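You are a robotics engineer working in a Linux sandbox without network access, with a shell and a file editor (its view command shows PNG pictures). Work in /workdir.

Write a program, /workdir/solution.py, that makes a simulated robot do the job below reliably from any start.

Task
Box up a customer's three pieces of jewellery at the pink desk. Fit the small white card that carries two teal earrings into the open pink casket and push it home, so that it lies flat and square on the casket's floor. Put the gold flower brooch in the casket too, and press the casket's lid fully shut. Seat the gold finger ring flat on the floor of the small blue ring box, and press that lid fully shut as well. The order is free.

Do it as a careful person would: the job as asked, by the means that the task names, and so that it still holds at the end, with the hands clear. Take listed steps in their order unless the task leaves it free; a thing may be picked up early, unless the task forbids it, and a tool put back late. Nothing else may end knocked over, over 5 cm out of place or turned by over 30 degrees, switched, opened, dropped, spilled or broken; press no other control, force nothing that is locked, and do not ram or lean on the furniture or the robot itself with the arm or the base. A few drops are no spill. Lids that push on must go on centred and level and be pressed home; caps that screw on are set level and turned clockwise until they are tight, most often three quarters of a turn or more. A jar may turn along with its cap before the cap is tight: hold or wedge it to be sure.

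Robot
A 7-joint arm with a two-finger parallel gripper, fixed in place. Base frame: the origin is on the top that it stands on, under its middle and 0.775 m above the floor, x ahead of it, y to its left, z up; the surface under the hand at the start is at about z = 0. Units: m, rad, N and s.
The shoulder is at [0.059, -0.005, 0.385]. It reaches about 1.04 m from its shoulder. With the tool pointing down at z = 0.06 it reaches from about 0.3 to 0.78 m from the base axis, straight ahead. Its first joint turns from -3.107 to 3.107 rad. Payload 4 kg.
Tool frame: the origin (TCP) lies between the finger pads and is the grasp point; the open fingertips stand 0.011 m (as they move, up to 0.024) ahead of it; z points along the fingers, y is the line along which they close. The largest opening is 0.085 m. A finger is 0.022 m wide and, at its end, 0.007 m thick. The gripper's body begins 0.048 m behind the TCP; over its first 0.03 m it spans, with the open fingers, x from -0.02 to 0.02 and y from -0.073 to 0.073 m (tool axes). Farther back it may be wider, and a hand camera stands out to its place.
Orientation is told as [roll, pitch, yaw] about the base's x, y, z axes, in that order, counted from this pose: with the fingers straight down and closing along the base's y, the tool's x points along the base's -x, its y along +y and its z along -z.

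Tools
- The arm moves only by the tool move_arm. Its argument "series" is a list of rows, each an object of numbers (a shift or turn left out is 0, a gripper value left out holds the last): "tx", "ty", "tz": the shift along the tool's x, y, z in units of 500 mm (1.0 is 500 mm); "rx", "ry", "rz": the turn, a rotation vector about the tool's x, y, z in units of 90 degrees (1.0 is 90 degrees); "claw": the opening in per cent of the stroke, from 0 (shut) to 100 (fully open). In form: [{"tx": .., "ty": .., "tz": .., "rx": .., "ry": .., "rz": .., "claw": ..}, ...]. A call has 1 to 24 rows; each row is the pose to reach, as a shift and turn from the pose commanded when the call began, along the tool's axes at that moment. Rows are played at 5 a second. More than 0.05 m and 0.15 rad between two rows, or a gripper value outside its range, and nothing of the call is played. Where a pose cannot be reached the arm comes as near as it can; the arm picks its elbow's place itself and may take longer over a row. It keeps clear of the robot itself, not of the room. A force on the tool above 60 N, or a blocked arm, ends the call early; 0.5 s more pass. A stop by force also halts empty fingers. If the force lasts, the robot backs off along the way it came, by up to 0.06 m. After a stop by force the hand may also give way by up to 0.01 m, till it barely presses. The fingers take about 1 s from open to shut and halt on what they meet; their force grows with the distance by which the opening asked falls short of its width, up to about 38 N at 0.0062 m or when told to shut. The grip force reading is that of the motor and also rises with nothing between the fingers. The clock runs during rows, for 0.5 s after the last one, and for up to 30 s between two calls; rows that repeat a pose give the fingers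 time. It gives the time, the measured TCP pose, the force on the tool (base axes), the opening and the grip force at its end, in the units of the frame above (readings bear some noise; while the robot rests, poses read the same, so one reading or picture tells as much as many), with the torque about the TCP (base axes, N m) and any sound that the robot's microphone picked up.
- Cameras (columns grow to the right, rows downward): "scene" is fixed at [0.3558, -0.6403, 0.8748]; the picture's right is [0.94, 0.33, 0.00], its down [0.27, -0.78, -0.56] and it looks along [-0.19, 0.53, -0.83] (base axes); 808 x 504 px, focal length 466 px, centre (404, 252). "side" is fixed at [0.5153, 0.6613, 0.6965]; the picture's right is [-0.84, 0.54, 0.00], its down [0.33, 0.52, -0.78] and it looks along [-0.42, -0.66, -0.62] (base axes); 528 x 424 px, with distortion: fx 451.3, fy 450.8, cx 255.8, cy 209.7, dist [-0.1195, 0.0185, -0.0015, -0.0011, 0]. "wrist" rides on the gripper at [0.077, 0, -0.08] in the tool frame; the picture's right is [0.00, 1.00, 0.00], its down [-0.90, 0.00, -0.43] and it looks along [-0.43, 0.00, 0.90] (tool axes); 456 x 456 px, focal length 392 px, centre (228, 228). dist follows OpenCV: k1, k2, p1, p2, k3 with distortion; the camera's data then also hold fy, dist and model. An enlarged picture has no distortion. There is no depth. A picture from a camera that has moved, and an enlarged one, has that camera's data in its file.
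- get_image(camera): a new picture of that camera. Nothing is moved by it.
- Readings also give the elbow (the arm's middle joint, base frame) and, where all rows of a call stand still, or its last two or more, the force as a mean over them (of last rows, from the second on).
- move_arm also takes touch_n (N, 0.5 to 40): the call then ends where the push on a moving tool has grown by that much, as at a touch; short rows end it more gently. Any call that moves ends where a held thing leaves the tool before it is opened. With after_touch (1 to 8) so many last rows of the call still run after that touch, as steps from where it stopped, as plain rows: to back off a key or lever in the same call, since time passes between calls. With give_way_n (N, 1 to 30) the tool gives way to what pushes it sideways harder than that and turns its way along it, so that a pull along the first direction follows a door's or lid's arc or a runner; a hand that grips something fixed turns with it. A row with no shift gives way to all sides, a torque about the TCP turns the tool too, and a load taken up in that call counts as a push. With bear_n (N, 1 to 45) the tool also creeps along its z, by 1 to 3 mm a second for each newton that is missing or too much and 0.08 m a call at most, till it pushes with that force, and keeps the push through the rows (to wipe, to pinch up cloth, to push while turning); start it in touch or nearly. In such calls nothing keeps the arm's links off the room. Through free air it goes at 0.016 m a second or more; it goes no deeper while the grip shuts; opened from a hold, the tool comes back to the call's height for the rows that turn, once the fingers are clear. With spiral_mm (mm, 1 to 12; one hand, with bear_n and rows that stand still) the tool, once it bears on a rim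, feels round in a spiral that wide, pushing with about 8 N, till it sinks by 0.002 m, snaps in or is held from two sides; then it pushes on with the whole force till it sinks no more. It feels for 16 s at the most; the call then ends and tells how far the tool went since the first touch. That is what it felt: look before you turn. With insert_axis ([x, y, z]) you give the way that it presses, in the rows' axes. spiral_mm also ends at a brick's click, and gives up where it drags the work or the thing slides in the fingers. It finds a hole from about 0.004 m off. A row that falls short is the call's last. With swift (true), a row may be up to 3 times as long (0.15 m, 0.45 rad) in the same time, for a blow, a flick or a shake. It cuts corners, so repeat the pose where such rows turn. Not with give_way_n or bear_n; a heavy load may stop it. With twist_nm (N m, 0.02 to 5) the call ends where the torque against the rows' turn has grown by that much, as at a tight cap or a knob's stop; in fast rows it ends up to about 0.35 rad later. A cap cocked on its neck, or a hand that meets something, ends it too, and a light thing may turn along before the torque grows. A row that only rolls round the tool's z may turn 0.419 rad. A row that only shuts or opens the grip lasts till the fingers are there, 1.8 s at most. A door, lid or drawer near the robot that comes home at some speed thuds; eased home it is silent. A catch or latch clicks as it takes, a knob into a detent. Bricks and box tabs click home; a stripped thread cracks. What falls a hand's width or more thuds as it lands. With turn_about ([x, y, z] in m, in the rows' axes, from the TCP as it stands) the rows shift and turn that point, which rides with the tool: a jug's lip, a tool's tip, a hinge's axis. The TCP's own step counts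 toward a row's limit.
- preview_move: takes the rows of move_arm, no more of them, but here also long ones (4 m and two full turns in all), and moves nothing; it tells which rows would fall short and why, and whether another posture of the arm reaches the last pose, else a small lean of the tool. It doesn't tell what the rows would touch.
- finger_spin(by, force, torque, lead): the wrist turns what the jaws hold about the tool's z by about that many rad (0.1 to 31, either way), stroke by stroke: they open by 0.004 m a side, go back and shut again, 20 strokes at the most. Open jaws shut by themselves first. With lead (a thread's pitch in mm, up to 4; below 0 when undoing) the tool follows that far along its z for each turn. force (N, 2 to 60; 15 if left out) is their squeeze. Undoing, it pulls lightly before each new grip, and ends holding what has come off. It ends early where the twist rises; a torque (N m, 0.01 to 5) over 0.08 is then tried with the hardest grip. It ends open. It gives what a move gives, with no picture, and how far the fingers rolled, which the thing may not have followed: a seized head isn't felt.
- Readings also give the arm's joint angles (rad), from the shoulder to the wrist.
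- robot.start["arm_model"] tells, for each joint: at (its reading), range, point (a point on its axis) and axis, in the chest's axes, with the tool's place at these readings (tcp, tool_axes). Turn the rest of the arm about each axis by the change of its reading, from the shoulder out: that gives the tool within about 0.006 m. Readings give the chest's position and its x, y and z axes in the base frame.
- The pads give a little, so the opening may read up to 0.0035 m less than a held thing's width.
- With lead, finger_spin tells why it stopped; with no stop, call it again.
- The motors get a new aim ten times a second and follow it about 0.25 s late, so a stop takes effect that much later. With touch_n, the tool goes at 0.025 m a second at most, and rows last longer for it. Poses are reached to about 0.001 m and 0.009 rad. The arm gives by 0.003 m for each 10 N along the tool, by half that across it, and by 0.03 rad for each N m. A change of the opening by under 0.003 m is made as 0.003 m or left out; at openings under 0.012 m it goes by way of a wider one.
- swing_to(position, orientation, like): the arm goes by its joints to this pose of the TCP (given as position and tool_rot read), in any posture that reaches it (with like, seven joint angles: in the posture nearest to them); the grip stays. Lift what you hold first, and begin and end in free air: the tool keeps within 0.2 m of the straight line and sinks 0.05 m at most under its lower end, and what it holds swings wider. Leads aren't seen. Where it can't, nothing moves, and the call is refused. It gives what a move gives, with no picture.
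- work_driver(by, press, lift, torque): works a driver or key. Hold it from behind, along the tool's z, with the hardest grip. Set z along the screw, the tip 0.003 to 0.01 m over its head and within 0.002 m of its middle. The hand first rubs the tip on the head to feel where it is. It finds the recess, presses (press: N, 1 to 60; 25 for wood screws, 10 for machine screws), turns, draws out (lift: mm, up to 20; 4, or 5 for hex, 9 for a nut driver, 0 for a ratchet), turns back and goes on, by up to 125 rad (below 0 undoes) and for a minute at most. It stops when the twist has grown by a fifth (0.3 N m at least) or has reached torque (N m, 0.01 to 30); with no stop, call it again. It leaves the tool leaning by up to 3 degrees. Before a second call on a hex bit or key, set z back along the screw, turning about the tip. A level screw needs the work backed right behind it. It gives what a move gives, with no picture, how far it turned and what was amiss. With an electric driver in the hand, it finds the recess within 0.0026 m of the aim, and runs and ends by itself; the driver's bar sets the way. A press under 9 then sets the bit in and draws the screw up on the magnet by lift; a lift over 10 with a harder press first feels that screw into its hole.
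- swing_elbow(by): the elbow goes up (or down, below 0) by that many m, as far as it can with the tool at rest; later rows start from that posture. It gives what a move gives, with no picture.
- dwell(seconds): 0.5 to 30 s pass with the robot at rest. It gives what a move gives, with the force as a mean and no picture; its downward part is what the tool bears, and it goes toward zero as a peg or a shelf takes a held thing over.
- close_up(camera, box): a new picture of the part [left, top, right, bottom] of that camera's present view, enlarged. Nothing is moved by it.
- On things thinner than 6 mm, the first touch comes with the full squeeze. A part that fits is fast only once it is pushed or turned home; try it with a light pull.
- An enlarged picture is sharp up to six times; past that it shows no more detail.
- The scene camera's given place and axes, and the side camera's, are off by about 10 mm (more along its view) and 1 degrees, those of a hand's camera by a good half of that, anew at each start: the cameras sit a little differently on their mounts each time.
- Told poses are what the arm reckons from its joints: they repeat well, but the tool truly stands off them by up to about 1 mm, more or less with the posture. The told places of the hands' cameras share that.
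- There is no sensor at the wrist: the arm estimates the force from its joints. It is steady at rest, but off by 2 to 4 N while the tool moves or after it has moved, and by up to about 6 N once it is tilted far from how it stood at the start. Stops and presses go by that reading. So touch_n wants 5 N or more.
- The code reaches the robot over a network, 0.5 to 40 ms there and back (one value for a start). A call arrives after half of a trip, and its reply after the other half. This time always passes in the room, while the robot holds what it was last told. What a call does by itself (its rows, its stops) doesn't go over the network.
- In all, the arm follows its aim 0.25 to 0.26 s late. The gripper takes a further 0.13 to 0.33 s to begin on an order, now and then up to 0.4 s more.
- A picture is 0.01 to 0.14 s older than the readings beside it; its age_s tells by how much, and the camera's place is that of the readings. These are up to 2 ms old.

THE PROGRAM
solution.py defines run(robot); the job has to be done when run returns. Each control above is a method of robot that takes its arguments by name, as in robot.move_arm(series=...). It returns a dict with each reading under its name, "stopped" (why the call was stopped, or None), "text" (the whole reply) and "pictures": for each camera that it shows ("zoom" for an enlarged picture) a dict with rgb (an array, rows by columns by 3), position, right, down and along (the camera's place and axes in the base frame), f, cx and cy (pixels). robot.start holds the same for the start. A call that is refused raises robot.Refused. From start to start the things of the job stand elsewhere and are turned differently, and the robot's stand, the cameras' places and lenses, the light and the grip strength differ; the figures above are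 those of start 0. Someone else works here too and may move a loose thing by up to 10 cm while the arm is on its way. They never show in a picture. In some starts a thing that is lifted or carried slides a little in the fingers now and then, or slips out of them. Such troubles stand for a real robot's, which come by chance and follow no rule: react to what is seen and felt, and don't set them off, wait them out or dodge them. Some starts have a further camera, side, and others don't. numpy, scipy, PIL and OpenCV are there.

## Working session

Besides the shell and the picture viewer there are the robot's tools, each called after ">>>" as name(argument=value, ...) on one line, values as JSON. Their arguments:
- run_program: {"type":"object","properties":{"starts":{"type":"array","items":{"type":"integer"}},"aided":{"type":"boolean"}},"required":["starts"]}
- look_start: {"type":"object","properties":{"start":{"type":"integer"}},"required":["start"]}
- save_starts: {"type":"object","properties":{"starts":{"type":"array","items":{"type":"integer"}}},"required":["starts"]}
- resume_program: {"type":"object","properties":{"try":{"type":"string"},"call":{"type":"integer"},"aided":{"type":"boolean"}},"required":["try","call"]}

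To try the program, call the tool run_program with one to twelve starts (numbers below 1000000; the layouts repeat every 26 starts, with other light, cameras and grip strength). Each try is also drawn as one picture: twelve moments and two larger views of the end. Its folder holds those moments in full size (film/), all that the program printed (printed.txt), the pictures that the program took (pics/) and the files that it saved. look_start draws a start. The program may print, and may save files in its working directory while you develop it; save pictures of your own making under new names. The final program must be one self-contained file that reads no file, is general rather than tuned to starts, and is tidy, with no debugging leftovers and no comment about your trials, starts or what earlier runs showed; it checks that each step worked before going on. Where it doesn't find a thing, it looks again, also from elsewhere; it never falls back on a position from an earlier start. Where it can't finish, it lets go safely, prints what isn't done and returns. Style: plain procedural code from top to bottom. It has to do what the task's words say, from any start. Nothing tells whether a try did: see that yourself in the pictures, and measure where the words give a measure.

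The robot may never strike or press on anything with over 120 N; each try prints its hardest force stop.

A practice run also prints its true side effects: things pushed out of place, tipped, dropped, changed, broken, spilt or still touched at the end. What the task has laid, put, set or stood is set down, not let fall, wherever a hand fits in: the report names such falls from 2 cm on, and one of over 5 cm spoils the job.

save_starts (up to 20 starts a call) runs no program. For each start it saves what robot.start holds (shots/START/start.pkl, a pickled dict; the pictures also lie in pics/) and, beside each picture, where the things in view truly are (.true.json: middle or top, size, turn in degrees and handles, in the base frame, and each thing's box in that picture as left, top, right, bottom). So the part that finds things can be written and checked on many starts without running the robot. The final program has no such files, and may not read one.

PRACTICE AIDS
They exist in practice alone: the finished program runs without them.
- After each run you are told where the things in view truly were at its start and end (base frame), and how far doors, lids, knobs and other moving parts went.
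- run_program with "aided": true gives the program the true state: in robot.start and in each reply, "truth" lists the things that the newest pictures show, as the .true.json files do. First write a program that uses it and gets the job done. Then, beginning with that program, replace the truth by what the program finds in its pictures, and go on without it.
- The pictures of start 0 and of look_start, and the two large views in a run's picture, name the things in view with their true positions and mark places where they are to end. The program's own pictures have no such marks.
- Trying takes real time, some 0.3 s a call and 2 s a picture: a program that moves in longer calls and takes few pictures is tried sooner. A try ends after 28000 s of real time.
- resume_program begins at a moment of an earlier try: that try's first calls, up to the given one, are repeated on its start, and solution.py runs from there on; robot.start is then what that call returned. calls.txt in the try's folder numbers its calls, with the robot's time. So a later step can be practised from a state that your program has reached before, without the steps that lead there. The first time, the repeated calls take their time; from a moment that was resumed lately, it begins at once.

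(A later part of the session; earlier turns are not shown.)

```bash
cd /workdir && cat src/a_head.py src/d_move.py
```

```text
"""Box up a ring, a brooch and an earring card, and shut the two boxes.

The wrist camera surveys the desk, is calibrated on the gripper's own fingers, and finds the
pieces, the boxes and the free space. Every grasp and every placing is then planned clear of the
surroundings, aimed with a fresh close look, made by touch and checked afterwards.

Lengths are in metres and angles in radians. A pose on the desk is (x, y, direction).
"""
from types import SimpleNamespace as Record

import cv2
import numpy as np
from scipy import ndimage
from scipy.optimize import least_squares
from scipy.spatial.transform import Rotation

# The robot and its stand.
ARM_AXIS = np.array([0.06, 0.0])
WRIST_BACK = 0.3095
WRIST_RADIUS = (0.247, 0.70)
MAX_AZIMUTH = np.radians(99)
MAX_TWIST = 2.7
STROKE = 0.085
PAD_HALF, PAD_THICK = 0.011, 0.0063
POLE = np.array([-0.066, 0.186])
STAND = [((0.010, 0.0555, 0.0875), (0.107, 0.175, 0.0175)),
         ((0.0, 0.0, 0.035), (0.10, 0.10, 0.035)),
         ((*ARM_AXIS, 0.3), (0.046, 0.046, 0.2)),
         ((*POLE, 0.5), (0.028, 0.028, 0.4))]
LENS = np.array([0.077, 0.0, -0.0798])
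LENS_AXES = np.array([[0.0, 1.0, 0.0], [-0.9029, 0.0, -0.4298], [-0.4298, 0.0, 0.9029]]).T
FINGERS_DOWN = np.diag([-1.0, 1.0, -1.0])
UP = np.array([0.0, 0.0, 1.0])
HOVER = 0.065

# The boxes: x points from the middle to the hinge; half is the outer half size.
WALL = 0.003
LID_OPEN = np.radians(100)
BOXES = {
    'ring box': Record(half=np.array([0.024, 0.024]), floor=0.012, rim=0.020, lid=0.018),
    'casket': Record(half=np.array([0.040, 0.0575]), floor=0.024, rim=0.040, lid=0.0215),
}

# The pieces: x runs along the card towards its lettering. The pads come down at the opening, close
# at the gap over the desk, take the piece at hold on its x and stand grip apart; push (N) sends it home.
PIECES = {
    'ring': Record(box='ring box', half=np.array([0.012, 0.012]), round=True,
                   opening=0.036, gap=0.0022, hold=0.0, grip=0.022, push=8),
    'brooch': Record(box='casket', half=np.array([0.020, 0.020]), round=True,
                     opening=0.054, gap=0.0012, hold=0.0, grip=0.038, push=0),
    'card': Record(box='casket', half=np.array([0.0325, 0.025]), round=False,
                   opening=0.044, gap=0.0022, hold=-0.007, grip=0.030, push=15),
}
PITCHES = np.radians(np.arange(-35, 36, 5))
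RELEASE = 0.004
CARD_SHIFT = 0.019
BOX_SLIDE = 0.033
LID_PUSHES = (18, 30)

# The map of what stands on the desk.
CELL, MAP_HALF, MAP_TOP = 0.004, 0.8, 0.24
MAP_SIZE = round(2 * MAP_HALF / CELL)
MAP_RADII = CELL * np.arange(6)


class Trouble(Exception):
    """A step did not go as it should have."""


# ---------------------------------------------------------------------------------- geometry

def wrap(angle):
    return (angle + np.pi) % (2 * np.pi) - np.pi


def ramp(value, low, high):
    return np.clip((value - low) / (high - low), 0, 1)


def turn(axis, angle):
    """Rotation matrices about one axis, for one angle or an array of them."""
    angle = np.asarray(angle, float)
    vectors = angle.reshape(-1, 1) * np.eye(3)['xyz'.index(axis)]
    return Rotation.from_rotvec(vectors).as_matrix().reshape(angle.shape + (3, 3))


def placed(points, pose):
    """Points of a thing in the base frame, for one pose or an array of poses."""
    pose = np.asarray(pose)
    return points @ turn('z', -pose[..., 2]) + (pose * [1, 1, 0])[..., None, :]


def lattice(*axes):
    return np.stack(np.meshgrid(*axes, indexing='ij'), -1).reshape(-1, len(axes))


def circle(radius, z, count=16, first=0.0, last=2 * np.pi):
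    angles = np.linspace(first, last, count, endpoint=False)
    return np.c_[radius * np.cos(angles), radius * np.sin(angles), np.full(count, z)]


def side(half, z, index, count=8):
    """Points along one side of a level rectangle: 0 is the +x side, then anticlockwise."""
    along = np.linspace(-0.8, 0.8, count)
    x, y = [(1, along), (along, 1), (-1, along), (along, -1)][index]
    return np.stack(np.broadcast_arrays(x * half[0], y * half[1], z), -1)


def fingertip(opening):
    """How far the fingertips stand ahead of the TCP at this opening."""
    return np.sqrt(0.0575 ** 2 - (0.037 - (0.0853 - opening) / 2) ** 2) - 0.033


def lid_frame(box, angle):
    """The hinge and the lid's axes in the frame of its box; the shut lid lies along -x."""
    return np.array([box.half[0], 0, box.rim + 0.001]), turn('y', angle)


def relative(pose, frame):
    """The place of a pose in the frame of another."""
    return (pose[:2] - frame[:2]) @ turn('z', frame[2])[:2, :2]


def inside(job, box, pose, margin=0.0):
    return (abs(relative(pose, job.poses[box])) < BOXES[box].half - WALL - margin).all()


def open_boxes(job):
    return [box for box in BOXES if box in job.poses and job.lids[box] > 0]


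def floor_under(job, pose):
    """The height of what a piece at this pose lies on: the floor of a box, or the desk."""
    return max([BOXES[box].floor for box in open_boxes(job) if inside(job, box, pose)], default=0.0)


def box_solids(name, pose, lid_angle):
    """The walls and the lid of a box, each as (centre, axes, half size)."""
    box = BOXES[name]
    (x, y), z = box.half, box.rim / 2
    hinge, lid_axes = lid_frame(box, lid_angle)
    parts = [((sign * (x - WALL / 2), 0, z), np.eye(3), (WALL / 2, y, z)) for sign in (-1, 1)]
    parts += [((0, sign * (y - WALL / 2), z), np.eye(3), (x, WALL / 2, z)) for sign in (-1, 1)]
    parts.append((hinge + lid_axes @ [-x, 0, box.lid / 2], lid_axes, (x + 0.001, y, box.lid / 2)))
    return [(placed(np.array([centre]), pose)[0], turn('z', pose[2]) @ axes, np.array(half))
            for centre, axes, half in parts]


def solids(job, without=None):
    """The stand and the boxes that have been found."""
    found = [(np.array(centre), np.eye(3), np.array(half)) for centre, half in STAND]
    for name in BOXES:
        if name in job.poses and name != without:
            found += box_solids(name, job.poses[name], job.lids[name])
    return found


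def hidden(points, eye, blocks):
    """Whether one of the blocks stands between the eye and each point."""
    covered = np.zeros(np.broadcast(points, eye).shape[:-1], bool)
    for centre, axes, half in blocks:
        start = (eye - centre) @ axes
        way = (points - eye) @ axes + 1e-12
        near, far = (-half - start) / way, (half - start) / way
        enter, leave = np.minimum(near, far).max(-1), np.maximum(near, far).min(-1)
        covered = covered | ((enter < leave) & (leave > 0) & (enter < 0.99))
    return covered


# ------------------------------------------------------------------------------------ moving

def attitude(heading, pitch, roll):
    """Tool axes with the camera towards the heading; a positive pitch lifts the camera's side."""
    return turn('z', np.add(heading, np.pi)) @ FINGERS_DOWN @ turn('y', pitch) @ turn('x', roll)


def angle_between(tools, other):
    return np.arccos(np.clip(((tools * other).sum((-1, -2)) - 1) / 2, -1, 1))


def posture(tcps, tools):
    """Tool poses as the arm takes them: the wrist's radius and azimuth, height, twist and lean."""
    wrist = tcps[..., :2] - WRIST_BACK * tools[..., :2, 2] - ARM_AXIS
    azimuth = np.arctan2(wrist[..., 1], wrist[..., 0])
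    local = turn('z', -azimuth) @ tools
    x, z = local[..., 0], local[..., 2]
    level = x + x[..., 2:] / (1 - z[..., 2:]) * (z - UP)
    twist = np.arctan2(level[..., 1], level[..., 0])
    return np.stack([np.linalg.norm(wrist, axis=-1), azimuth, tcps[..., 2], twist, z[..., 0], z[..., 1]], -1)


def tool_poses(postures):
    radius, azimuth, height, twist, outward, across = postures.T
    z = np.c_[outward, across, -np.sqrt(1 - outward ** 2 - across ** 2)]
    level = np.c_[np.cos(twist), np.sin(twist), 0 * twist]
    x = level - (level * z).sum(1, keepdims=True) / (1 - z[:, 2:]) * (z - UP)
    tools = turn('z', azimuth) @ np.stack([x, np.cross(z, x), z], -1)
    wrist = ARM_AXIS + radius[:, None] * np.c_[np.cos(azimuth), np.sin(azimuth)]
    return np.c_[wrist + WRIST_BACK * tools[:, :2, 2], height], tools


def lowest(tools, opening):
    """How far the lowest corner of the pads lies under the TCP."""
    corners = lattice([-PAD_HALF, PAD_HALF], np.array([-1, 1]) * (opening / 2 + PAD_THICK), [fingertip(opening)])
    return -(tools[..., 2, :] @ corners.T).min(-1)


def shut_fingers(tools, way):
    """Where the TCP is from the lower front edge of the shut fingers as they push this level way."""
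    front = abs(way @ tools)[:, :2] @ [PAD_HALF, PAD_THICK]
    return np.outer(lowest(tools, 0), UP) - np.outer(front, way) - fingertip(0) * tools[:, :, 2] * [1, 1, 0]


def held_pose(job):
    """The height and the pose of the piece in the fingers, as far as they are known."""
    level = job.tool @ attitude(0, job.held.pitch, 0).T
    middle = job.tcp + level @ job.held.offset
    return middle[2], np.r_[middle[:2], np.arctan2(level[1, 0], level[0, 0]) + job.held.turned]


def note(job, reply):
    """Keep the robot's newest readings."""
    job.tcp = np.array(reply['position'], float)
    job.tool = Rotation.from_euler('xyz', reply['tool_rot']).as_matrix() @ FINGERS_DOWN
    job.opening = min(max(reply['gripper_width'], 0.0), STROKE)
    job.joints = np.array(reply['joint angles'], float)
    return reply.get('stopped')


def command(job, control, **arguments):
    """Give the robot one order; gives the reason if it was stopped on the way."""
    try:
        stopped = note(job, getattr(job.robot, control)(**arguments))
    except job.robot.Refused as refusal:
        raise Trouble(f'{control} was refused: {refusal}')
    if stopped and job.held:
        note(job, job.robot.dwell(seconds=0.6))
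    if job.held and job.opening < PIECES[job.held.name].grip - 0.008:
        name = job.held.name
        job.last_seen[name] = 0.0, held_pose(job)[1]
        job.held = job.chosen = None
        raise Trouble(f'the {name} slipped out of the fingers')
    return stopped


def play(job, tcps, tools, **options):
    """Move through these poses; gives the reason if the move was stopped on the way."""
    for first in range(0, len(tcps), 24):
        shifts = (tcps[first:first + 24] - job.tcp) @ job.tool / 0.5
        turns = Rotation.from_matrix(job.tool.T @ tools[first:first + 24]).as_rotvec() / (np.pi / 2)
        rows = [dict(zip(('tx', 'ty', 'tz', 'rx', 'ry', 'rz'), row)) for row in np.c_[shifts, turns].tolist()]
        stopped = command(job, 'move_arm', series=rows, **options)
        if stopped:
            return stopped
    return None


def straight(job, tcp, tool, step=0.02, **options):
    swing = Rotation.from_matrix(job.tool.T @ tool).as_rotvec()
    count = int(max(np.linalg.norm(tcp - job.tcp) / step, np.linalg.norm(swing) / 0.08)) + 1
    shares = np.linspace(0, 1, count + 1)[1:, None]
    return play(job, job.tcp + shares * (tcp - job.tcp),
                job.tool @ Rotation.from_rotvec(shares * swing).as_matrix(), **options)


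def feel(job, tcp, tool, step=0.001, force=6):
    """Go straight towards a pose; tells whether something firm was met on the way."""
    while straight(job, tcp, tool, step, touch_n=force):
        stop = job.tcp
        if np.linalg.norm(tcp - stop) < 0.0015:
            return False
        probe = stop + (tcp - stop) * min(1, 0.005 / np.linalg.norm(tcp - stop))
        if straight(job, probe, tool, 0.001, touch_n=force) and np.linalg.norm(job.tcp - stop) < 0.0015:
            return True
    return False


def set_fingers(job, opening):
    if abs(opening - job.opening) > 0.002:
        command(job, 'move_arm', series=[{'claw': 100 * min(opening / STROKE, 1)}])


def glide(start, end, step):
    """Poses between two postures, no farther apart than the step."""
    tcps, tools = tool_poses(np.linspace(start, end, 9))
    longest = max(np.linalg.norm(np.diff(tcps, axis=0), axis=1).max(), angle_between(tools[1:], tools[:-1]).max() / 3.3)
    return tool_poses(np.linspace(start, end, int(8 * longest / step) + 2)[1:])


def drawn_back(tcp, tool, height):
    """The posture reached by drawing the tool back along its axis to this height."""
    result = posture(tcp + tool[:, 2] * max(height - tcp[2], 0) / tool[2, 2], tool)
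    result[0] = max(result[0], WRIST_RADIUS[0])
    return result


def cross(job, tcp, tool):
    """Go up, across and down to a pose; a piece is carried as low as the way allows."""
    start, end = posture(job.tcp, job.tool), posture(tcp, tool)
    low = min(job.tcp[2], tcp[2])
    if not job.held:
        low = min(0.22, low + 0.8 * max(np.linalg.norm(tcp - job.tcp) + 0.1 * abs(end[3] - start[3]) - 0.02, 0))
    shape = hand_shape(job.opening, job.held)
    ways = []
    for height in np.arange(low, max(low, 1.5 * MAP_TOP) + 0.03, 0.015):
        rise, fall = drawn_back(job.tcp, job.tool, height), drawn_back(tcp, tool, height)
        crowded = crowding(job, *glide(rise, fall, 0.015), shape, room=0.01).max()
        ways.append((crowded + 2 * height, [rise, fall, end]))
        if crowded == 0:
            break
    for goal in min(ways, key=lambda option: option[0])[1]:
        here = posture(job.tcp, job.tool)
        if abs(goal - here)[:3].max() > 0.004 or abs(goal - here).max() > 0.02:
            sinking = goal[2] < min(here[2] - 0.004, 0.2)
            stopped = play(job, *glide(here, goal, 0.016 if sinking else 0.028 if job.held else 0.036))
            if stopped:
                raise Trouble(f'the arm was stopped: {stopped}')
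        if abs(job.joints[2]) > 0.9:
            command(job, 'swing_elbow', by=0.3)
        if np.linalg.norm(tool_poses(goal[None])[0] - job.tcp) > 0.03:
            raise Trouble('the arm fell short of its way')


def unwind(job):
    """In the free air by the arm, raise the elbow and turn the wrist back if it has flipped over."""
    here = posture(job.tcp, job.tool)
    cross(job, *(values[0] for values in tool_poses(np.array([[0.26, here[1], 0.23, here[3], 0, 0]]))))
    command(job, 'swing_elbow', by=0.3)
    if abs(job.joints[4]) > np.pi / 2:
        like = wrap(job.joints * [1, 1, 1, 1, 1, -1, 1] + [0, 0, 0, 0, np.pi, 0, np.pi])
        orientation = Rotation.from_matrix(job.tool @ FINGERS_DOWN).as_euler('xyz')
        command(job, 'swing_to', position=job.tcp.tolist(), orientation=orientation.tolist(), like=like.tolist())


def travel(job, tcp, tool):
    """Go to a pose, first unwinding the arm if its last joint would run out of range on the way."""
    twist = posture(tcp, tool)[3] - posture(job.tcp, job.tool)[3]
    if abs(job.joints[6] + twist) > 3.0 and abs(twist) > 0.3:
        unwind(job)
    cross(job, tcp, tool)
    for _ in range(3):
        off = np.linalg.norm(tcp - job.tcp) + 0.1 * angle_between(tool, job.tool)
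        if off < 0.0025 or straight(job, tcp, tool):
            break
    if off > 0.005:
        unwind(job)
        raise Trouble('the arm could not reach its pose')


def choose(job, tools, routes, costs, shape, without=None):
    """The option that is within reach, clear of its surroundings and cheapest: (cost, index)."""
    radius, azimuth, _, twist = np.moveaxis(posture(routes, tools[:, None])[..., :4], -1, 0)
    reachable = (radius >= WRIST_RADIUS[0]) & (radius < WRIST_RADIUS[1]) \
        & (azimuth < MAX_AZIMUTH) & (abs(twist) < MAX_TWIST)
    costs = costs + 0.3 * ramp(abs(twist[:, 0]), 2.0, MAX_TWIST) + 0.05 * abs(twist[:, 0] - posture(job.tcp, job.tool)[3])
    for tool in job.tried:
        costs = costs + ramp(angle_between(tools, tool), 0.5, 0.0)
    order = np.argsort(costs)
    order = order[reachable.all(1)[order] & np.isfinite(costs[order])]
    best = np.inf, None
    for first in range(0, len(order), 16):
        batch = order[first:first + 16]
        if costs[batch[0]] >= best[0]:
            break
        stations = np.concatenate([routes[batch], (routes[batch, 1:] + routes[batch, :-1]) / 2], 1)
        totals = costs[batch] + 6 * crowding(job, stations, tools[batch, None], shape, without=without).max(1)
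        if totals.min() < best[0]:
            best = totals.min(), batch[totals.argmin()]
    return best


def line_up(job, options, opening, look, without=None):
    """Go to the start of the best route and look again there, until the route holds good."""
    for _ in range(4):
        tools, routes, costs = options()
        index = choose(job, tools, routes, costs, hand_shape(opening, job.held), without)[1]
        if index is None:
            raise Trouble('no way of holding the hand is within reach')
        job.chosen = tools[index]
        travel(job, routes[index, 0], tools[index])
        if not job.held:
            set_fingers(job, opening)
        look()
        tool, route = (values[index] for values in options()[:2])
        if np.linalg.norm(route[0] - job.tcp) < 0.006 and angle_between(tool, job.tool) < 0.1:
            straight(job, route[0], tool)
            return route, tool
    raise Trouble('things did not stay where they were seen')
```

```bash
cd /workdir && cat src/f_job.py
```

```text
# ----------------------------------------------------------------------------------- the job

def grasps(job, name):
    """Ways of taking a piece: the tools, the TCPs as the fingers close, and the angles."""
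    piece = PIECES[name]
    base, pose = job.last_seen[name]
    headings = np.radians(np.arange(0, 360, 10)) if piece.round else pose[2] + np.array([0, np.pi])
    angles = lattice(headings, PITCHES, [0] if piece.round else np.radians([-5, -2.5, 0, 2.5, 5]))
    tools = attitude(*angles.T)
    pinch = np.zeros((len(tools), 3))
    pinch[:, 0] = -0.007 * np.clip(angles[:, 1] / 0.3, -1, 1)
    pinch[:, 2] = fingertip(piece.grip) - 0.003
    tcps = placed(np.array([[piece.hold, 0, 0]]), pose) - np.einsum('nij,nj->ni', tools, pinch)
    tcps[:, 2] = base + piece.gap + lowest(tools, piece.grip)
    return tools, tcps, angles


def hold_of(job, name, tcp, heading, pitch):
    """How a piece sits in the fingers when they take it at this pose."""
    base, pose = job.last_seen[name]
    offset = (np.r_[pose[:2], base] - tcp) @ turn('z', heading) * [1, 0, 1]
    turned = 0.0 if PIECES[name].round else wrap(pose[2] - heading)
    return Record(name=name, offset=offset, pitch=pitch, turned=turned)


def far_end(job):
    """The sign of the casket's y at the end that is farther from the arm."""
    pose = job.poses['casket']
    return np.sign((pose[:2] - ARM_AXIS) @ turn('z', pose[2])[:2, 1]) or 1.0


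def placings(job, held):
    """Ways of lowering the piece in the fingers onto the floor of its box."""
    piece = PIECES[held.name]
    box, pose = BOXES[piece.box], job.poses[piece.box]
    if held.name == 'card':
        headings, shifts = np.array([0, np.pi]) - wrap(2 * held.turned) / 2, [CARD_SHIFT]
    elif held.name == 'brooch':
        headings, shifts = np.radians(np.arange(0, 360, 10)), [-0.008, -0.002, 0.004]
    else:
        headings, shifts = np.radians(np.arange(0, 360, 45)), [0.0]
    heading, roll, shift = lattice(pose[2] + headings, np.radians([-2.5, 0, 2.5]), shifts).T
    tools = attitude(heading, held.pitch, roll)
    spots = np.c_[0 * shift, shift * (far_end(job) if piece.box == 'casket' else 0), 0 * shift + box.floor]
    offset = held.offset * [piece.box == 'casket', 1, 1]
    tcps = placed(spots, pose) - tools @ (offset @ attitude(0, held.pitch, 0))
    costs = 100 * roll ** 2 + 0.3 * (1 + np.cos(heading - pose[2]))
    looks = tcps + HOVER * UP - HOVER * np.tan(max(held.pitch - 0.1, 0)) * np.c_[np.cos(heading), np.sin(heading), 0 * roll]
    return tools, np.stack([looks, tcps + HOVER * UP, tcps], 1), costs


def pick(job, name):
    """Take a piece from where it lies, in a way that also lets it be laid into its box."""
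    piece = PIECES[name]
    base = job.last_seen[name][0]
    opening = piece.grip + 0.006 if base else piece.opening
    tools, tcps, angles = grasps(job, name)
    twists = posture(tcps, tools)[:, 3]
    later = np.full(len(tools), np.inf)
    for pitch in PITCHES:
        k = np.argmin(abs(angles[:, 1] - pitch) + abs(angles[:, 2]))
        held = hold_of(job, name, tcps[k], *angles[k, :2])
        ways = placings(job, held)
        cost, best = choose(job, *ways, hand_shape(piece.grip + RELEASE, held))
        if best is not None:
            roll = abs(twists - posture(ways[1][best, -1], ways[0][best])[3])
            later = np.where(angles[:, 1] == pitch, cost + 0.12 * roll, later)

    def options():
        tools, tcps, angles = grasps(job, name)
        hovers = tcps - HOVER * tools[:, :, 2]
        rim = circle(max(piece.half), job.last_seen[name][0] + 0.004, 8) + [*job.poses[name][:2], 0]
        unseen = hidden(rim, (hovers + tools @ LENS)[:, None], solids(job)).mean(1)
        costs = 3 * angles[:, 1] ** 2 + 150 * angles[:, 2] ** 2 + 3 * unseen + later
        return tools, np.stack([hovers, tcps], 1), costs

    (hover, tcp), tool = line_up(job, options, opening, lambda: refresh(job, name))
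    reach = lowest(tool, piece.grip) - lowest(tool, job.opening) + piece.gap - 0.001 * (name == 'card')
    contact = tcp - reach * UP
    if not feel(job, contact - 0.008 * tool[:, 2], tool, 0.005, 8):
        straight(job, contact - 0.004 * UP, tool, 0.001, touch_n=6)
    if job.tcp[2] > contact[2] + 0.003:
        raise Trouble(f'the fingers met something over the {name}')
    tcp[2] = np.clip(job.tcp[2], contact[2] - 0.0015, contact[2] + 0.001) + reach
    straight(job, tcp, tool)
    set_fingers(job, 0.0)
    if abs(job.opening - piece.grip) > 0.14 * piece.grip:
        width = job.opening
        set_fingers(job, opening)
        raise Trouble(f'the fingers closed to {1000 * width:.0f} mm, which is not the {name}')
    heading = np.arctan2(tool[1, 1], tool[0, 1]) + np.pi / 2
    job.held = hold_of(job, name, job.tcp, heading, np.arctan2(tool[2, 0], -tool[2, 2]))
    job.taken_at = job.tcp, job.tool
    del job.poses[name]
    job.veiled.discard(name)
    job.laid.discard(name)
    if straight(job, hover, tool, 0.01):
        raise Trouble(f'the {name} could not be lifted')


def let_go(job):
    """Open the fingers just enough to leave the piece where it stands, and rise from it."""
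    job.last_seen[job.held.name] = (max(held_pose(job)[0], 0.0), held_pose(job)[1])
    job.held = None
    set_fingers(job, job.opening + RELEASE)
    straight(job, job.tcp + HOVER * UP, job.tool, 0.008)


def place(job, name):
    """Lower the piece in the fingers onto the floor of its box, push it home and let go."""
    piece = PIECES[name]
    box = BOXES[piece.box]

    def look():
        if name == 'card':
            refresh_held_card(job)
        refresh(job, piece.box)

    (_, hover, tcp), tool = line_up(job, lambda: placings(job, job.held), job.opening + RELEASE, look)
    if np.linalg.norm(hover - job.tcp) > 0.003:
        straight(job, hover, tool)
    if not feel(job, tcp + 0.006 * UP, tool, 0.004, 7):
        straight(job, tcp - 0.005 * UP, tool, 0.001, touch_n=6)
    if job.tcp[2] > tcp[2] + 0.0065:
        raise Trouble(f'the {name} did not reach the floor of the {piece.box}')
    if piece.push:
        straight(job, job.tcp - 0.012 * UP, tool, 0.001, touch_n=piece.push)
    let_go(job)
    job.last_seen[name] = box.floor, job.last_seen[name][1]
    job.laid.add(name)


def lies_well(job, name):
    """Look whether a piece lies on the floor of its box; the card must be square and off the brooch."""
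    piece = PIECES[name]
    refresh(job, name)
    base, pose = job.last_seen[name]
    if base != BOXES[piece.box].floor:
        return False
    refresh(job, piece.box)
    if name == 'card':
        askew = abs(wrap(2 * (pose[2] - job.poses[piece.box][2]))) / 2
        apart = np.linalg.norm(np.maximum(abs(relative(job.poses.get('brooch', pose + 1), pose)) - piece.half, 0))
        if askew > np.radians(3) or apart < PIECES['brooch'].half[0] - 0.002:
            return False
    return inside(job, piece.box, pose, min(piece.half) - 0.004)


def shove(job, name, stroke, look, beyond=0.0):
    """Lower the shut fingers to a box's floor and push along the stroke, which is in the box's frame."""
    def options():
        pose = job.poses[name]
        ends = placed(np.c_[stroke(), [0, 0]], pose)
        way = (ends[1] - ends[0]) / np.linalg.norm(ends[1] - ends[0])
        heading, pitch, roll = lattice(pose[2] + np.radians([0, 90, 180, 270]), *[np.radians(np.arange(-15, 16, 5))] * 2).T
        tools = attitude(heading, pitch, roll)
        first, last = ends[:, None] + shut_fingers(tools, way) + (BOXES[name].floor + 0.002) * UP
        costs = 3 * (pitch ** 2 + roll ** 2) + 0.3 * (1 + np.cos(heading - pose[2]))
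        return tools, np.stack([first + HOVER * UP, first, last, last + HOVER * UP], 1), costs

    (_, first, last, _), tool = line_up(job, options, 0.0, look)
    way = (last - first) / np.linalg.norm(last - first)
    if not feel(job, first, tool, 0.004, 7):
        feel(job, last + beyond * way, tool, 0.003, 8)
        straight(job, job.tcp - 0.003 * way, tool)
    straight(job, job.tcp + HOVER * UP, tool, 0.01)


def nudge_brooch(job):
    """Slide the brooch to the near end of the casket, to make room for the card."""
    box, radius = BOXES['casket'], PIECES['brooch'].half[0]
    goal = WALL + radius + 0.0015 - box.half[1]

    def brooch_at():
        return relative(job.poses['brooch'], job.poses['casket']) * [1, far_end(job)]

    def stroke():
        x, y = brooch_at()
        return np.array([[x, y + radius + 0.007], [x, goal + radius]]) * [1, far_end(job)]

    for _ in range(3):
        if brooch_at()[1] < goal + 0.005:
            return
        shove(job, 'casket', stroke, lambda: (refresh(job, 'brooch'), refresh(job, 'casket')))
        expected = placed(np.array([[brooch_at()[0], far_end(job) * goal, 0]]), job.poses['casket'])[0]
        job.last_seen['brooch'] = box.floor, expected
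        if not lies_well(job, 'brooch'):
            raise Trouble('the brooch is not in the casket')
    raise Trouble('the brooch would not slide aside')


def free_ring(job):
    """If the ring lies close behind the lid of its box, slide the empty box a little away from it."""
    x, y = relative(job.poses['ring'], job.poses['ring box'])
    inner = BOXES['ring box'].half[0] - WALL
    if inner < x < 0.075 and abs(y) < 0.055 and not job.box_slid:
        shove(job, 'ring box', lambda: [[-PAD_HALF, 0], [-inner, 0]], lambda: refresh(job, 'ring box'), BOX_SLIDE)
        job.box_slid = True
        pose = job.poses['ring box']
        job.last_seen['ring box'] = 0.0, np.r_[placed(np.array([[-BOX_SLIDE, 0, 0]]), pose)[0, :2], pose[2]]
        find(job, 'ring box')
        find(job, 'ring')


def pack(job, name):
    """Put a piece into its box, unless it lies well there already, and check the outcome."""
    piece = PIECES[name]
    if job.held and len(job.tried) > 1:
        put_back(job)
    if piece.box not in job.poses or job.tried:
        find(job, piece.box)
    if not job.held:
        if name not in job.poses:
            find(job, name)
        if name == 'ring':
            free_ring(job)
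        may_stay = job.last_seen[name][0] and (name != 'card' or name in job.laid)
        if not (may_stay and lies_well(job, name)):
            pick(job, name)
    if job.held:
        place(job, name)
        if not lies_well(job, name):
            raise Trouble(f'the {name} does not lie well in the {piece.box}')
    if name == 'brooch':
        nudge_brooch(job)


def shut(job, name):
    """Swing a lid over with the shut fingers, press it home and check its height."""
    box = BOXES[name]
    if name not in job.poses:
        find(job, name)

    def options():
        pose = job.poses[name]
        heading, pitch, roll = lattice(pose[2] + np.radians([0, 90, 150, 165, 180, 195, 210, 270]),
                                       *[np.radians(np.arange(-15, 16, 5))] * 2).T
        tools = attitude(heading, pitch, roll)
        hinge, lid_axes = lid_frame(box, np.linspace(LID_OPEN, 0.15, 9))
        arc = hinge + lid_axes @ [-1.5 * box.half[0], 0, box.lid]
        behind = arc[0] + [0.015, 0, 0]
        way = placed(np.vstack([behind + [0, 0, HOVER], behind, arc]), pose)
        backward = turn('z', pose[2])[:, 0]
        costs = 5 * (pitch ** 2 + roll ** 2) + 0.5 * (1 + np.cos(heading - pose[2])) + 3 * ramp(backward @ tools[:, :, 2].T, 0, 0.3)
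        return tools, way + shut_fingers(tools, -backward)[:, None], costs

    route, tool = line_up(job, options, 0.0, lambda: refresh(job, name), without=name)
    if feel(job, route[1], tool, 0.005, 7):
        raise Trouble(f'the fingers met something behind the lid of the {name}')
    arc = np.vstack([np.linspace(a, b, 4)[1:] for a, b in zip(route[1:], route[2:])])
    for tcps in (arc[:12], arc[12:]):
        play(job, tcps, np.array([tool] * len(tcps)), touch_n=12)
    top = box.rim + 0.001 + box.lid
    for force in LID_PUSHES:
        pressed = straight(job, np.r_[route[-1, :2], top + lowest(tool, 0) - 0.015], tool, 0.001, touch_n=force)
        if pressed and -0.005 < job.tcp[2] - lowest(job.tool, 0) - top < 0.0012:
            job.lids[name] = 0.0
            break
    straight(job, job.tcp + HOVER * UP, tool, 0.01)
    if job.lids[name]:
        raise Trouble(f'the lid of the {name} is not shut')


def back_off(job):
    """After trouble, draw the hand up out of whatever it is near."""
    if job.tcp[2] < 0.12:
        straight(job, job.tcp + 0.02 * UP, job.tool, 0.005, touch_n=15)
        straight(job, job.tcp - 0.05 * job.tool[:, 2], job.tool, 0.01, touch_n=15)


def put_back(job):
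    """Set the piece in the fingers down where it was taken from."""
    tcp, tool = job.taken_at
    travel(job, tcp + HOVER * UP, tool)
    feel(job, tcp - 0.003 * UP, tool, 0.003)
    let_go(job)


def attempt(job, step, *names, tries=8):
    """Carry out a step, afresh and in another way after each trouble; tells whether it was done."""
    job.tried = []
    for _ in range(tries):
        job.chosen = None
        job.veiled.clear()
        try:
            step(job, *names)
            return True
        except Trouble as trouble:
            print(f'{step.__name__}: {trouble}')
            if job.chosen is not None:
                job.tried.append(job.chosen)
        try:
            back_off(job)
        except Trouble as trouble:
            print(f'{step.__name__}: {trouble}')
    return False


def withdraw(job):
    start = posture(job.tcp, job.tool)
    start[2] = max(start[2], 0.28)
    travel(job, *(values[0] for values in tool_poses(start[None])))


def run(robot):
    job = Record(robot=robot, fix=np.zeros(6), views=[], poses={}, last_seen={}, held=None, looked_from=[],
                 veiled=set(), laid=set(), box_slid=False, lids={name: LID_OPEN for name in BOXES}, heights=[])
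    note(job, robot.start)
    recarve(job)
    if not attempt(job, survey, tries=2):
        print('Not done: the desk could not be surveyed, so nothing was packed.')
        return
    for name in BOXES:
        attempt(job, find, name, tries=1)
    recarve(job)
    for name in PIECES:
        attempt(job, find, name, tries=1)
    undone = []
    for box in BOXES:
        missing = []
        for name in (name for name in PIECES if PIECES[name].box == box):
            if not attempt(job, pack, name):
                missing.append(f'the {name} is not packed')
                if job.held:
                    attempt(job, put_back, tries=2)
        if missing or not attempt(job, shut, box, tries=2):
            undone += missing + [f'the {box} is not shut']
    attempt(job, withdraw, tries=2)
    print('Not done: ' + '; '.join(undone) + '.' if undone else 'All three pieces are packed and both lids are shut.')
```

```bash
cd /workdir && cat src/b_see.py src/c_map.py
```

```text
# ------------------------------------------------------------------------------------ seeing

def make_view(picture, blocks):
    """A picture with its camera's data and with how much each pixel is of each colour."""
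    rgb = np.asarray(picture['rgb'], np.float32)
    logs = np.log(cv2.GaussianBlur(rgb, (0, 0), 0.7) + 6)
    red, blue = logs[..., 0] - logs[..., 1], logs[..., 2] - logs[..., 1]
    colours = {
        'gold': ramp(-blue, 0.05, 0.45) * ramp(red, -0.1, 0.05),
        'teal': ramp(-red, 0.1, 0.5) * ramp(blue, 0.35, 0.15),
        'blue': ramp(blue, 0.1, 0.3) * ramp(red, 0.1, -0.1),
        'pale': ramp(abs(red), 0.35, 0.2) * ramp(abs(blue + 0.05), 0.45, 0.25),
        'pink': ramp(red, 0.2, 0.4) * ramp(blue, -0.2, -0.05),
        'wine': ramp(red, 0.45, 0.65) * ramp(blue, -0.1, 0.0),
        'light': logs[..., 1],
        'warm': -blue,
        'brass': -blue - 0.5 * logs[..., 1],
    }
    return Record(rgb=rgb, blocks=blocks, peaks={}, colours=colours, shades=np.dstack([logs[..., 1], red, blue]),
                  eye=np.array(picture['position']), focal=picture['f'],
                  axes=np.array([picture['right'], picture['down'], picture['along']]).T,
                  centre=np.array([picture['cx'], picture['cy']]) - 0.5)


def project(view, points):
    local = (points - view.eye) @ view.axes
    return local[..., :2] / np.maximum(local[..., 2:], 1e-3) * view.focal + view.centre


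def in_picture(view, points, border=2):
    pixels = project(view, points)
    return ((pixels > border) & (pixels < np.array(view.rgb.shape[1::-1]) - 1 - border)).all(-1)


def sample(image, pixels):
    pixels = pixels.astype(np.float32)
    return cv2.remap(image, pixels[..., 0], pixels[..., 1], cv2.INTER_LINEAR)


def from_above(view, image, corner, cell, size, z):
    """The image laid on the level z, as a square array indexed by x and y from the corner."""
    plane = np.array([[0, cell, corner[0]], [cell, 0, corner[1]], [0, 0, z]])
    plane[:, 2] -= view.eye
    camera = np.array([[view.focal, 0, view.centre[0]], [0, view.focal, view.centre[1]], [0, 0, 1]])
    warp = camera @ view.axes.T @ plane
    laid = cv2.warpPerspective(image, warp, (size, size), flags=cv2.INTER_LINEAR | cv2.WARP_INVERSE_MAP)
    steps = np.arange(size, dtype=np.float32)
    return laid * (warp[2, 0] * steps + warp[2, 1] * steps[:, None] + warp[2, 2] > 0)


def calibrate(views, opening):
    """The wrist camera's shift and turn on its mount, from the fingers' outline on the desk."""
    redness = np.max([view.rgb[..., 0] - view.rgb[..., 1] for view in views], 0)
    desk = cv2.GaussianBlur(redness, (0, 0), 0.7) > 0.55 * np.median(redness)
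    distance = ndimage.distance_transform_edt(desk) - ndimage.distance_transform_edt(~desk)
    distance = cv2.GaussianBlur(distance - 0.5 * np.sign(distance), (0, 0), 1.0)
    inner, tip = opening / 2, fingertip(opening)
    outline = np.vstack([
        lattice([PAD_HALF], inner + np.linspace(0.001, 0.005, 6), [tip - 0.0039]),
        lattice(np.linspace(-0.004, 0.004, 6), [inner], [tip]),
        lattice([-PAD_HALF], [inner], tip - np.linspace(0.007, 0.022, 8)),
        lattice([PAD_HALF], [inner + PAD_THICK], tip - np.linspace(0.0045, 0.0065, 2))])
    outline = np.vstack([outline, outline * [1, -1, 1]])

    def misfit(fix):
        lens = Record(eye=LENS + fix[:3], axes=Rotation.from_rotvec(fix[3:]).as_matrix() @ LENS_AXES,
                      focal=views[0].focal, centre=views[0].centre)
        off = ndimage.map_coordinates(distance, project(lens, outline).T[::-1], order=1, mode='nearest')
        return np.r_[off / 1.5, fix[:3] @ LENS_AXES / [0.004, 0.004, 0.008], fix[3:] / 0.006]

    fix = np.zeros(6)
    for scale in (10, 3, 1):
        fix = least_squares(misfit, fix, loss='soft_l1', f_scale=scale, x_scale=0.001).x
    return fix


def correct(view, fix):
    """Move a wrist view's camera to where the calibration puts it."""
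    tool = view.axes @ LENS_AXES.T
    view.eye = view.eye + tool @ fix[:3]
    view.axes = tool @ Rotation.from_rotvec(fix[3:]).as_matrix() @ LENS_AXES
    return view


def marks(name):
    """What a thing looks like: tests, each a colour, a constant and weighted sets of points.

    A test comes to about 1 on the thing and to 0 or less elsewhere.
    """
    arcs = [(k * np.pi / 3, (k + 1) * np.pi / 3) for k in range(6)]
    if name == 'ring':
        band, hole, outside = (circle(radius, 0.004) for radius in (0.0095, 0.003, 0.014))
        return [('brass', 0, (2.6, circle(0.0095, 0.004, 4, *arc)), (-1.3, circle(0.014, 0.004, 4, *arc)),
                 (-1.3, circle(0.004, 0.004, 4, *arc))) for arc in arcs] \
            + [('warm', 0, (6, band), (-6, outside)), ('warm', 1.2, (6, outside), (-6, hole)),
               ('light', 1.1, (2.5, outside), (-2.5, hole)), ('gold', 1.2, (-1.5, outside))]
    if name == 'brooch':
        return [('gold', 0, (1.1, circle(0.0165, 0.005, 6, *arc)), (-1.1, circle(0.023, 0.005, 6, *arc))) for arc in arcs] \
            + [('gold', 0, (1.2, circle(0.010, 0.007)))]
    if name == 'card':
        drops = [lattice(np.linspace(-0.013, 0.001, 5), [y], [0.005]) for y in (-0.0107, 0.0107)]
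        studs = lattice([0.0105], [-0.0107, 0.0107], [0.003])
        return [('teal', 0, (1.1, drop), (-1.1, drop + [0, y, 0])) for drop in drops for y in (-0.009, 0.009)] \
            + [('gold', 0, (1.7, studs), (-1.7, studs - [0.03, 0, 0]))] \
            + [('pale', 0, (1.0, side(PIECES[name].half - 0.004, 0.001, k))) for k in range(4)]
    box = BOXES[name]
    hinge, lid_axes = lid_frame(box, LID_OPEN - np.linspace(0, 0.01 / box.half[0] / 2, 5))
    clasp = hinge + np.vstack([lid_axes @ [-2 * box.half[0] - 0.002, y, 0.003] for y in (-0.003, 0.003)])
    beside = np.vstack([clasp + [0, y, 0] for y in (-0.018, 0.018)])
    tests = [('gold', 0, (4.5, clasp), (-4.5, beside))]
    for k in (1, 2, 3):
        rim = side(box.half - WALL / 2, box.rim, k)
        if name == 'ring box':
            tests.append(('blue', 0, (1.3, rim), (-1.3, side(box.half + 0.012, box.rim, k))))
        else:
            within = side(box.half - 3 * WALL, box.rim, k)
            tests += [('light', 0, (1.6, rim), (-1.6, within)), ('wine', 0, (1.1, side(box.half - 6 * WALL, box.rim, k)))]
    if name == 'ring box':
        tests += [('pale', 0, (1.0, lattice([-0.013, -0.004], [-0.013, 0, 0.013], [box.floor]))), ('blue', 0, (1.6, beside))]
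    return tests


def scan(view, name, centre, reach, base=0.0, cell=0.002):
    """The poses within reach of the centre that best fit a thing's marks, as (score, pose), best first."""
    tests = marks(name)
    border = int(0.075 / cell)
    count = 2 * int(reach / cell) + 1
    corner = np.asarray(centre[:2]) - cell * (count // 2 + border)
    blur = max(0.3, 0.4 * cell * view.focal / (view.eye[2] - base))
    layers = {}

    def mean(colour, points, direction):
        key = colour, points[0, 2]
        if key not in layers:
            image = cv2.GaussianBlur(view.colours[colour], (0, 0), blur)
            layers[key] = from_above(view, image, corner, cell, count + 2 * border, base + key[1])
        shifts = np.round(placed(points, (0, 0, direction))[:, :2] / cell).astype(int) + border
        return sum(layers[key][i:i + count, j:j + count] for i, j in shifts) / len(shifts)

    scores, directions = np.zeros((2, count, count))
    is_round = name in PIECES and PIECES[name].round
    for direction in [0.0] if is_round else np.radians(np.arange(0, 360, 5)):
        total = 0
        for colour, constant, *terms in tests:
            value = constant + sum(weight * mean(colour, points, direction) for weight, points in terms)
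            total = total + 1 / np.maximum(value, 0.03)
        directions[len(tests) / total > scores] = direction
        scores = np.maximum(scores, len(tests) / total)
    whole = from_above(view, np.ones_like(view.colours['pale']), corner + cell * border, cell, count, base)
    scores *= ndimage.minimum_filter(whole, int(0.03 / cell), mode='nearest') > 0.9
    peaks = []
    for _ in range(3):
        index = np.unravel_index(scores.argmax(), scores.shape)
        peaks.append((scores[index], np.r_[corner + cell * (border + np.array(index)), directions[index]]))
        cv2.circle(scores, (int(index[1]), int(index[0])), int(0.03 / cell), 0, -1)
    return peaks


def outline(name):
    """Points on a thing's level edges and the outward direction at each."""
    box = BOXES.get(name)
    if name == 'card':
        rectangles = [(PIECES[name].half, 0.001)]
    elif name == 'ring box':
        rectangles = [(box.half, box.rim), (box.half, 0.0)]
    else:
        rectangles = [(box.half, box.rim), (box.half - WALL, box.rim), (box.half - WALL, box.floor)]
    points = [side(half, z, k, 14) for half, z in rectangles for k in range(4)]
    normals = [np.tile(circle(1, 0, 4)[k], (14, 1)) for _ in rectangles for k in range(4)]
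    return np.vstack(points), np.vstack(normals)


def fit_edges(view, name, pose, blocks, base=0.0, spread=(0.002, 0.002, 0.04)):
    """Settle a pose on the edges that can be seen, with some play in size; also gives their crispness (0 to 1)."""
    points, normals = outline(name)
    points = points + [0, 0, base]
    seen = np.ones(len(points), bool)
    image = {'ring box': view.colours['blue'], 'card': view.colours['pale'], 'casket': view.shades}[name]
    if name == 'ring box':
        # Its silhouette is the foot of the walls that face the camera and the rim of the others.
        facing = ((view.eye - placed(points, pose)) * placed(normals, pose * [0, 0, 1])).sum(1) > 0
        seen = (facing == (points[:, 2] == 0)) & (normals[:, 0] < 0.5)
    for shift in (-0.0005, 0.0005):
        where = placed(points + [0, 0, 0.0008] + shift * normals, pose)
        seen &= in_picture(view, where, 12) & ~hidden(where, view.eye, blocks)
    if seen.sum() < 14:
        return pose, 0.0
    points, normals = points[seen], normals[seen]
    pixel = (view.eye[2] - base) / view.focal
    random = np.random.default_rng(0)
    guess, cover = np.r_[pose, 1.0], np.diag(np.square([*spread, 0.015]))
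    for gap in np.geomspace(0.0014, max(0.0004, pixel), 10):
        blurred = cv2.GaussianBlur(image, (0, 0), 0.6 * gap / pixel)
        trials = random.multivariate_normal(guess, cover, 600)
        sized = points * np.c_[trials[:, 3], trials[:, 3], np.ones(len(trials))][:, None]
        inner, outer = [sample(blurred, project(view, placed(sized + shift * normals, trials[:, :3])))
                        for shift in (-gap, gap)]
        contrast = np.linalg.norm(inner - outer, axis=-1) if image.ndim == 3 else inner - outer
        crisp = np.tanh(contrast / 0.4).mean(1)
        best = trials[np.argsort(20 * (trials[:, 3] - 1) ** 2 - crisp)[:30]]
        guess, cover = best.mean(0), 0.75 * np.cov(best.T) + 0.25 * cover
    return guess[:3], crisp.max()


# -------------------------------------------------------------------------------- free space

def desk_tint(view):
    """The desk's brightness, redness and blueness in a view that shows much of it."""
    bright = (view.colours['pink'] > 0.9) & (view.rgb[..., 0] > 110) & (view.rgb[..., 0] < 245)
    return np.median(view.shades[bright], 0)


def bare_desk(job, view):
    """The pixels that show smooth pink desk, rather than clutter, a box or the robot."""
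    light, red, blue = (cv2.GaussianBlur(view.shades, (0, 0), 0.8) - job.tint).transpose(2, 0, 1)
    grain = cv2.blur(abs(view.shades[..., 0] - cv2.GaussianBlur(view.shades[..., 0], (0, 0), 2)), (5, 5))
    rich = red > np.where(view.rgb[..., 0] > 248, -0.3, -0.13)
    bare = rich & (red < 0.25) & (abs(blue + 0.02) < 0.1) & (light > -1.5) & (grain < 0.04)
    rows, columns = bare.shape
    pixels = lattice(np.arange(1.5, rows, 4), np.arange(1.5, columns, 4))[:, ::-1]
    rays = np.c_[(pixels - view.centre) / view.focal, np.ones(len(pixels))] @ view.axes.T
    ground = view.eye - rays * view.eye[2] / np.minimum(rays[:, 2:], -0.2)
    covered = hidden(ground, view.eye, solids(job) + view.blocks) | (rays[:, 2] > -0.2)
    covered = cv2.dilate(covered.reshape(-1, len(np.arange(1.5, columns, 4))).astype(np.uint8), None)
    bare &= cv2.resize(covered, (columns, rows)) == 0
    return cv2.morphologyEx(bare.astype(np.float32), cv2.MORPH_OPEN, np.ones((5, 5), np.uint8))


def carve(job, view):
    """Lower the map wherever this view looks through to the bare desk."""
    bare = bare_desk(job, view)
    for z in np.arange(0, min(MAP_TOP, view.eye[2] - 0.05), 0.006):
        through = from_above(view, bare, (-MAP_HALF, -MAP_HALF), CELL, MAP_SIZE, z) > 0.9
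        job.carved[through & (job.carved > z)] = z


def recarve(job):
    job.carved = np.full((MAP_SIZE, MAP_SIZE), MAP_TOP, np.float32)
    for view in job.views:
        carve(job, view)


def cells_of(points):
    index = np.clip(np.round((points[..., :2] + MAP_HALF) / CELL).astype(int), 0, MAP_SIZE - 1)
    return index[..., 0], index[..., 1]


def bare_share(job, centre, radius):
    """How much of a circle on the desk has been seen bare."""
    return np.mean(job.carved[cells_of(circle(radius, 0, 24)[:, :2] + centre[:2])] == 0)


def update_heights(job):
    """The desk's extent, and the clutter's greatest height within each of MAP_RADII of each cell."""
    bare = cv2.morphologyEx((job.carved == 0).astype(np.uint8), cv2.MORPH_OPEN, np.ones((4, 4), np.uint8))
    parts = ndimage.label(bare)[0]
    largest = parts == np.bincount(parts[parts > 0]).argmax()
    corners = cv2.boxPoints(cv2.minAreaRect(cv2.findNonZero(largest.astype(np.uint8))))
    job.desk = cv2.fillConvexPoly(np.zeros_like(bare), corners.round().astype(np.int32), 1) > 0
    # What has not been seen counts as empty only off the desk's edge by the arm, and as taller far away.
    steps = CELL * np.arange(MAP_SIZE) - MAP_HALF
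    far = np.hypot(steps[:, None] - ARM_AXIS[0], steps - ARM_AXIS[1]) > 0.55
    heights = np.where(far, 1.5 * job.carved, job.desk * job.carved)
    known = [((*STAND[0][0][:2], 0), np.add(STAND[0][1][:2], 0.008))]
    for name, pose in job.poses.items():
        if name in BOXES:
            behind = 0.4 * BOXES[name].half[0] + BOXES[name].lid
            middle = placed(np.array([[behind / 2, 0, 0]]), pose)[0]
            known.append(((*middle[:2], pose[2]), BOXES[name].half + [behind / 2 + 0.008, 0.008]))
        else:
            known.append((pose, PIECES[name].half + 0.008))
    for pose, (x, y) in known:
        corners = placed(np.array([[x, y, 0], [-x, y, 0], [-x, -y, 0], [x, -y, 0]]), pose)
        cv2.fillConvexPoly(heights, np.stack(cells_of(corners)[::-1], -1).astype(np.int32), 0)
    heights = cv2.morphologyEx(heights, cv2.MORPH_OPEN, np.ones((3, 3), np.uint8))
    job.heights = [cv2.dilate(heights, cv2.getStructuringElement(cv2.MORPH_ELLIPSE, (2 * k + 1, 2 * k + 1)))
                   for k in range(len(MAP_RADII))]


def held_corners(held):
    """Points round the piece in the fingers, in the tool frame."""
    piece = PIECES[held.name]
    rim = circle(piece.half[0], 0, 12) if piece.round else lattice(*[[-1, 0, 1]] * 2, [0]) * [*piece.half, 0]
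    level = placed(rim, (0, 0, held.turned)) + held.offset
    return level @ attitude(0, held.pitch, 0)


def hand_shape(opening, held=None):
    """Points on the outside of the hand in the tool frame, each followed by the margin it wants."""
    inner, tip = opening / 2, fingertip(opening)
    knuckle = np.array([0.061, -0.0635]) + opening / STROKE * np.array([0.007, -0.0235])
    finger = np.array([[PAD_HALF, inner, tip, 0.003],
                       [PAD_HALF, inner + PAD_THICK, tip, 0.003],
                       [PAD_HALF, inner + PAD_THICK, tip - 0.0062, 0.003],
                       [0.0075, inner + 0.0135, tip - 0.0062, 0.003],
                       [0.0075, inner + 0.0135, tip - 0.034, 0.004],
                       [0.0135, inner + 0.031, tip - 0.048, 0.008],
                       [0.0135, *knuckle, 0.010],
                       [0.0195, 0.0375, -0.1, 0.010]])
    profile = np.vstack([finger[:3], *[np.linspace(a, b, 3, endpoint=False) for a, b in zip(finger[3:], finger[4:])],
                         np.linspace(finger[2], [PAD_HALF, inner + PAD_THICK, tip - 0.0375, 0.004], 4)[1:],
                         np.linspace([0.0195, inner + 0.007, tip - 0.04, 0.006], [0.0195, 0.013, -0.078, 0.01], 3)])
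    parts = [profile * [x, y, 1, 1] for x in (-1, 0, 1) for y in (-1, 1)]
    bulky = [circle(0.0375, z, 12) for z in (-0.078, -0.105, -0.13)]
    bulky += [circle(0.046, z, 12) for z in (-0.155, -0.19, -0.23, -0.27)]
    bulky.append(LENS + lattice([-0.021, 0, 0.021], [-0.021, 0, 0.021], [-0.025, 0.005]) @ LENS_AXES.T)
    bulky.append(lattice([0.08], [-0.045, 0, 0.045], [-0.15, -0.2]))
    parts += [np.c_[points, np.full(len(points), 0.012)] for points in bulky]
    if held:
        corners = held_corners(held)
        parts.append(np.c_[corners, np.full(len(corners), 0.003)])
    return np.vstack(parts)


def hand_blocks(job):
    """What the fingers and the piece in them hide from the wrist camera, as (centre, axes, half size)."""
    inner, tip = job.opening / 2, fingertip(job.opening)
    finger = [((0, inner + 0.0032, tip - 0.019), (0.0115, 0.004, 0.0195)),
              ((0, inner + 0.008, tip - 0.025), (0.008, 0.007, 0.0195)),
              ((0, inner + 0.018, tip - 0.058), (0.02, 0.018, 0.022))]
    blocks = [(job.tcp + job.tool @ np.multiply(centre, [1, sign, 1]), job.tool, np.array(half))
              for centre, half in finger for sign in (-1, 1)]
    if job.held:
        base, pose = held_pose(job)
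        half = np.r_[PIECES[job.held.name].half + 0.003, 0.0003]
        blocks.append((np.r_[pose[:2], base], turn('z', pose[2]), half))
    return blocks


def crowding(job, tcps, tools, shape, room=0.0, without=None):
    """How far the hand intrudes on its margins at each pose: 0 is clear, 1 is touching."""
    points = (tcps[..., None, :] + shape[:, :3] @ np.swapaxes(tools, -1, -2)).astype(np.float32)
    cells = cells_of(points)
    gap = np.full(points.shape[:-1], 1.0)
    for radius, heights in zip(MAP_RADII, job.heights):
        top = heights[cells]
        gap = np.minimum(gap, np.where(top > 0, np.hypot(radius, np.maximum(points[..., 2] - top, 0)), 1))
    for centre, axes, half in solids(job, without):
        beyond = abs((points - centre) @ axes) - half
        gap = np.minimum(gap, np.linalg.norm(np.maximum(beyond, 0), axis=-1) + np.minimum(beyond.max(-1), 0))
    intrusion = np.maximum(1 - gap / (shape[:, 3] + room), 0) ** 2
    return intrusion.max(-1) + 5 * intrusion.mean(-1)
```

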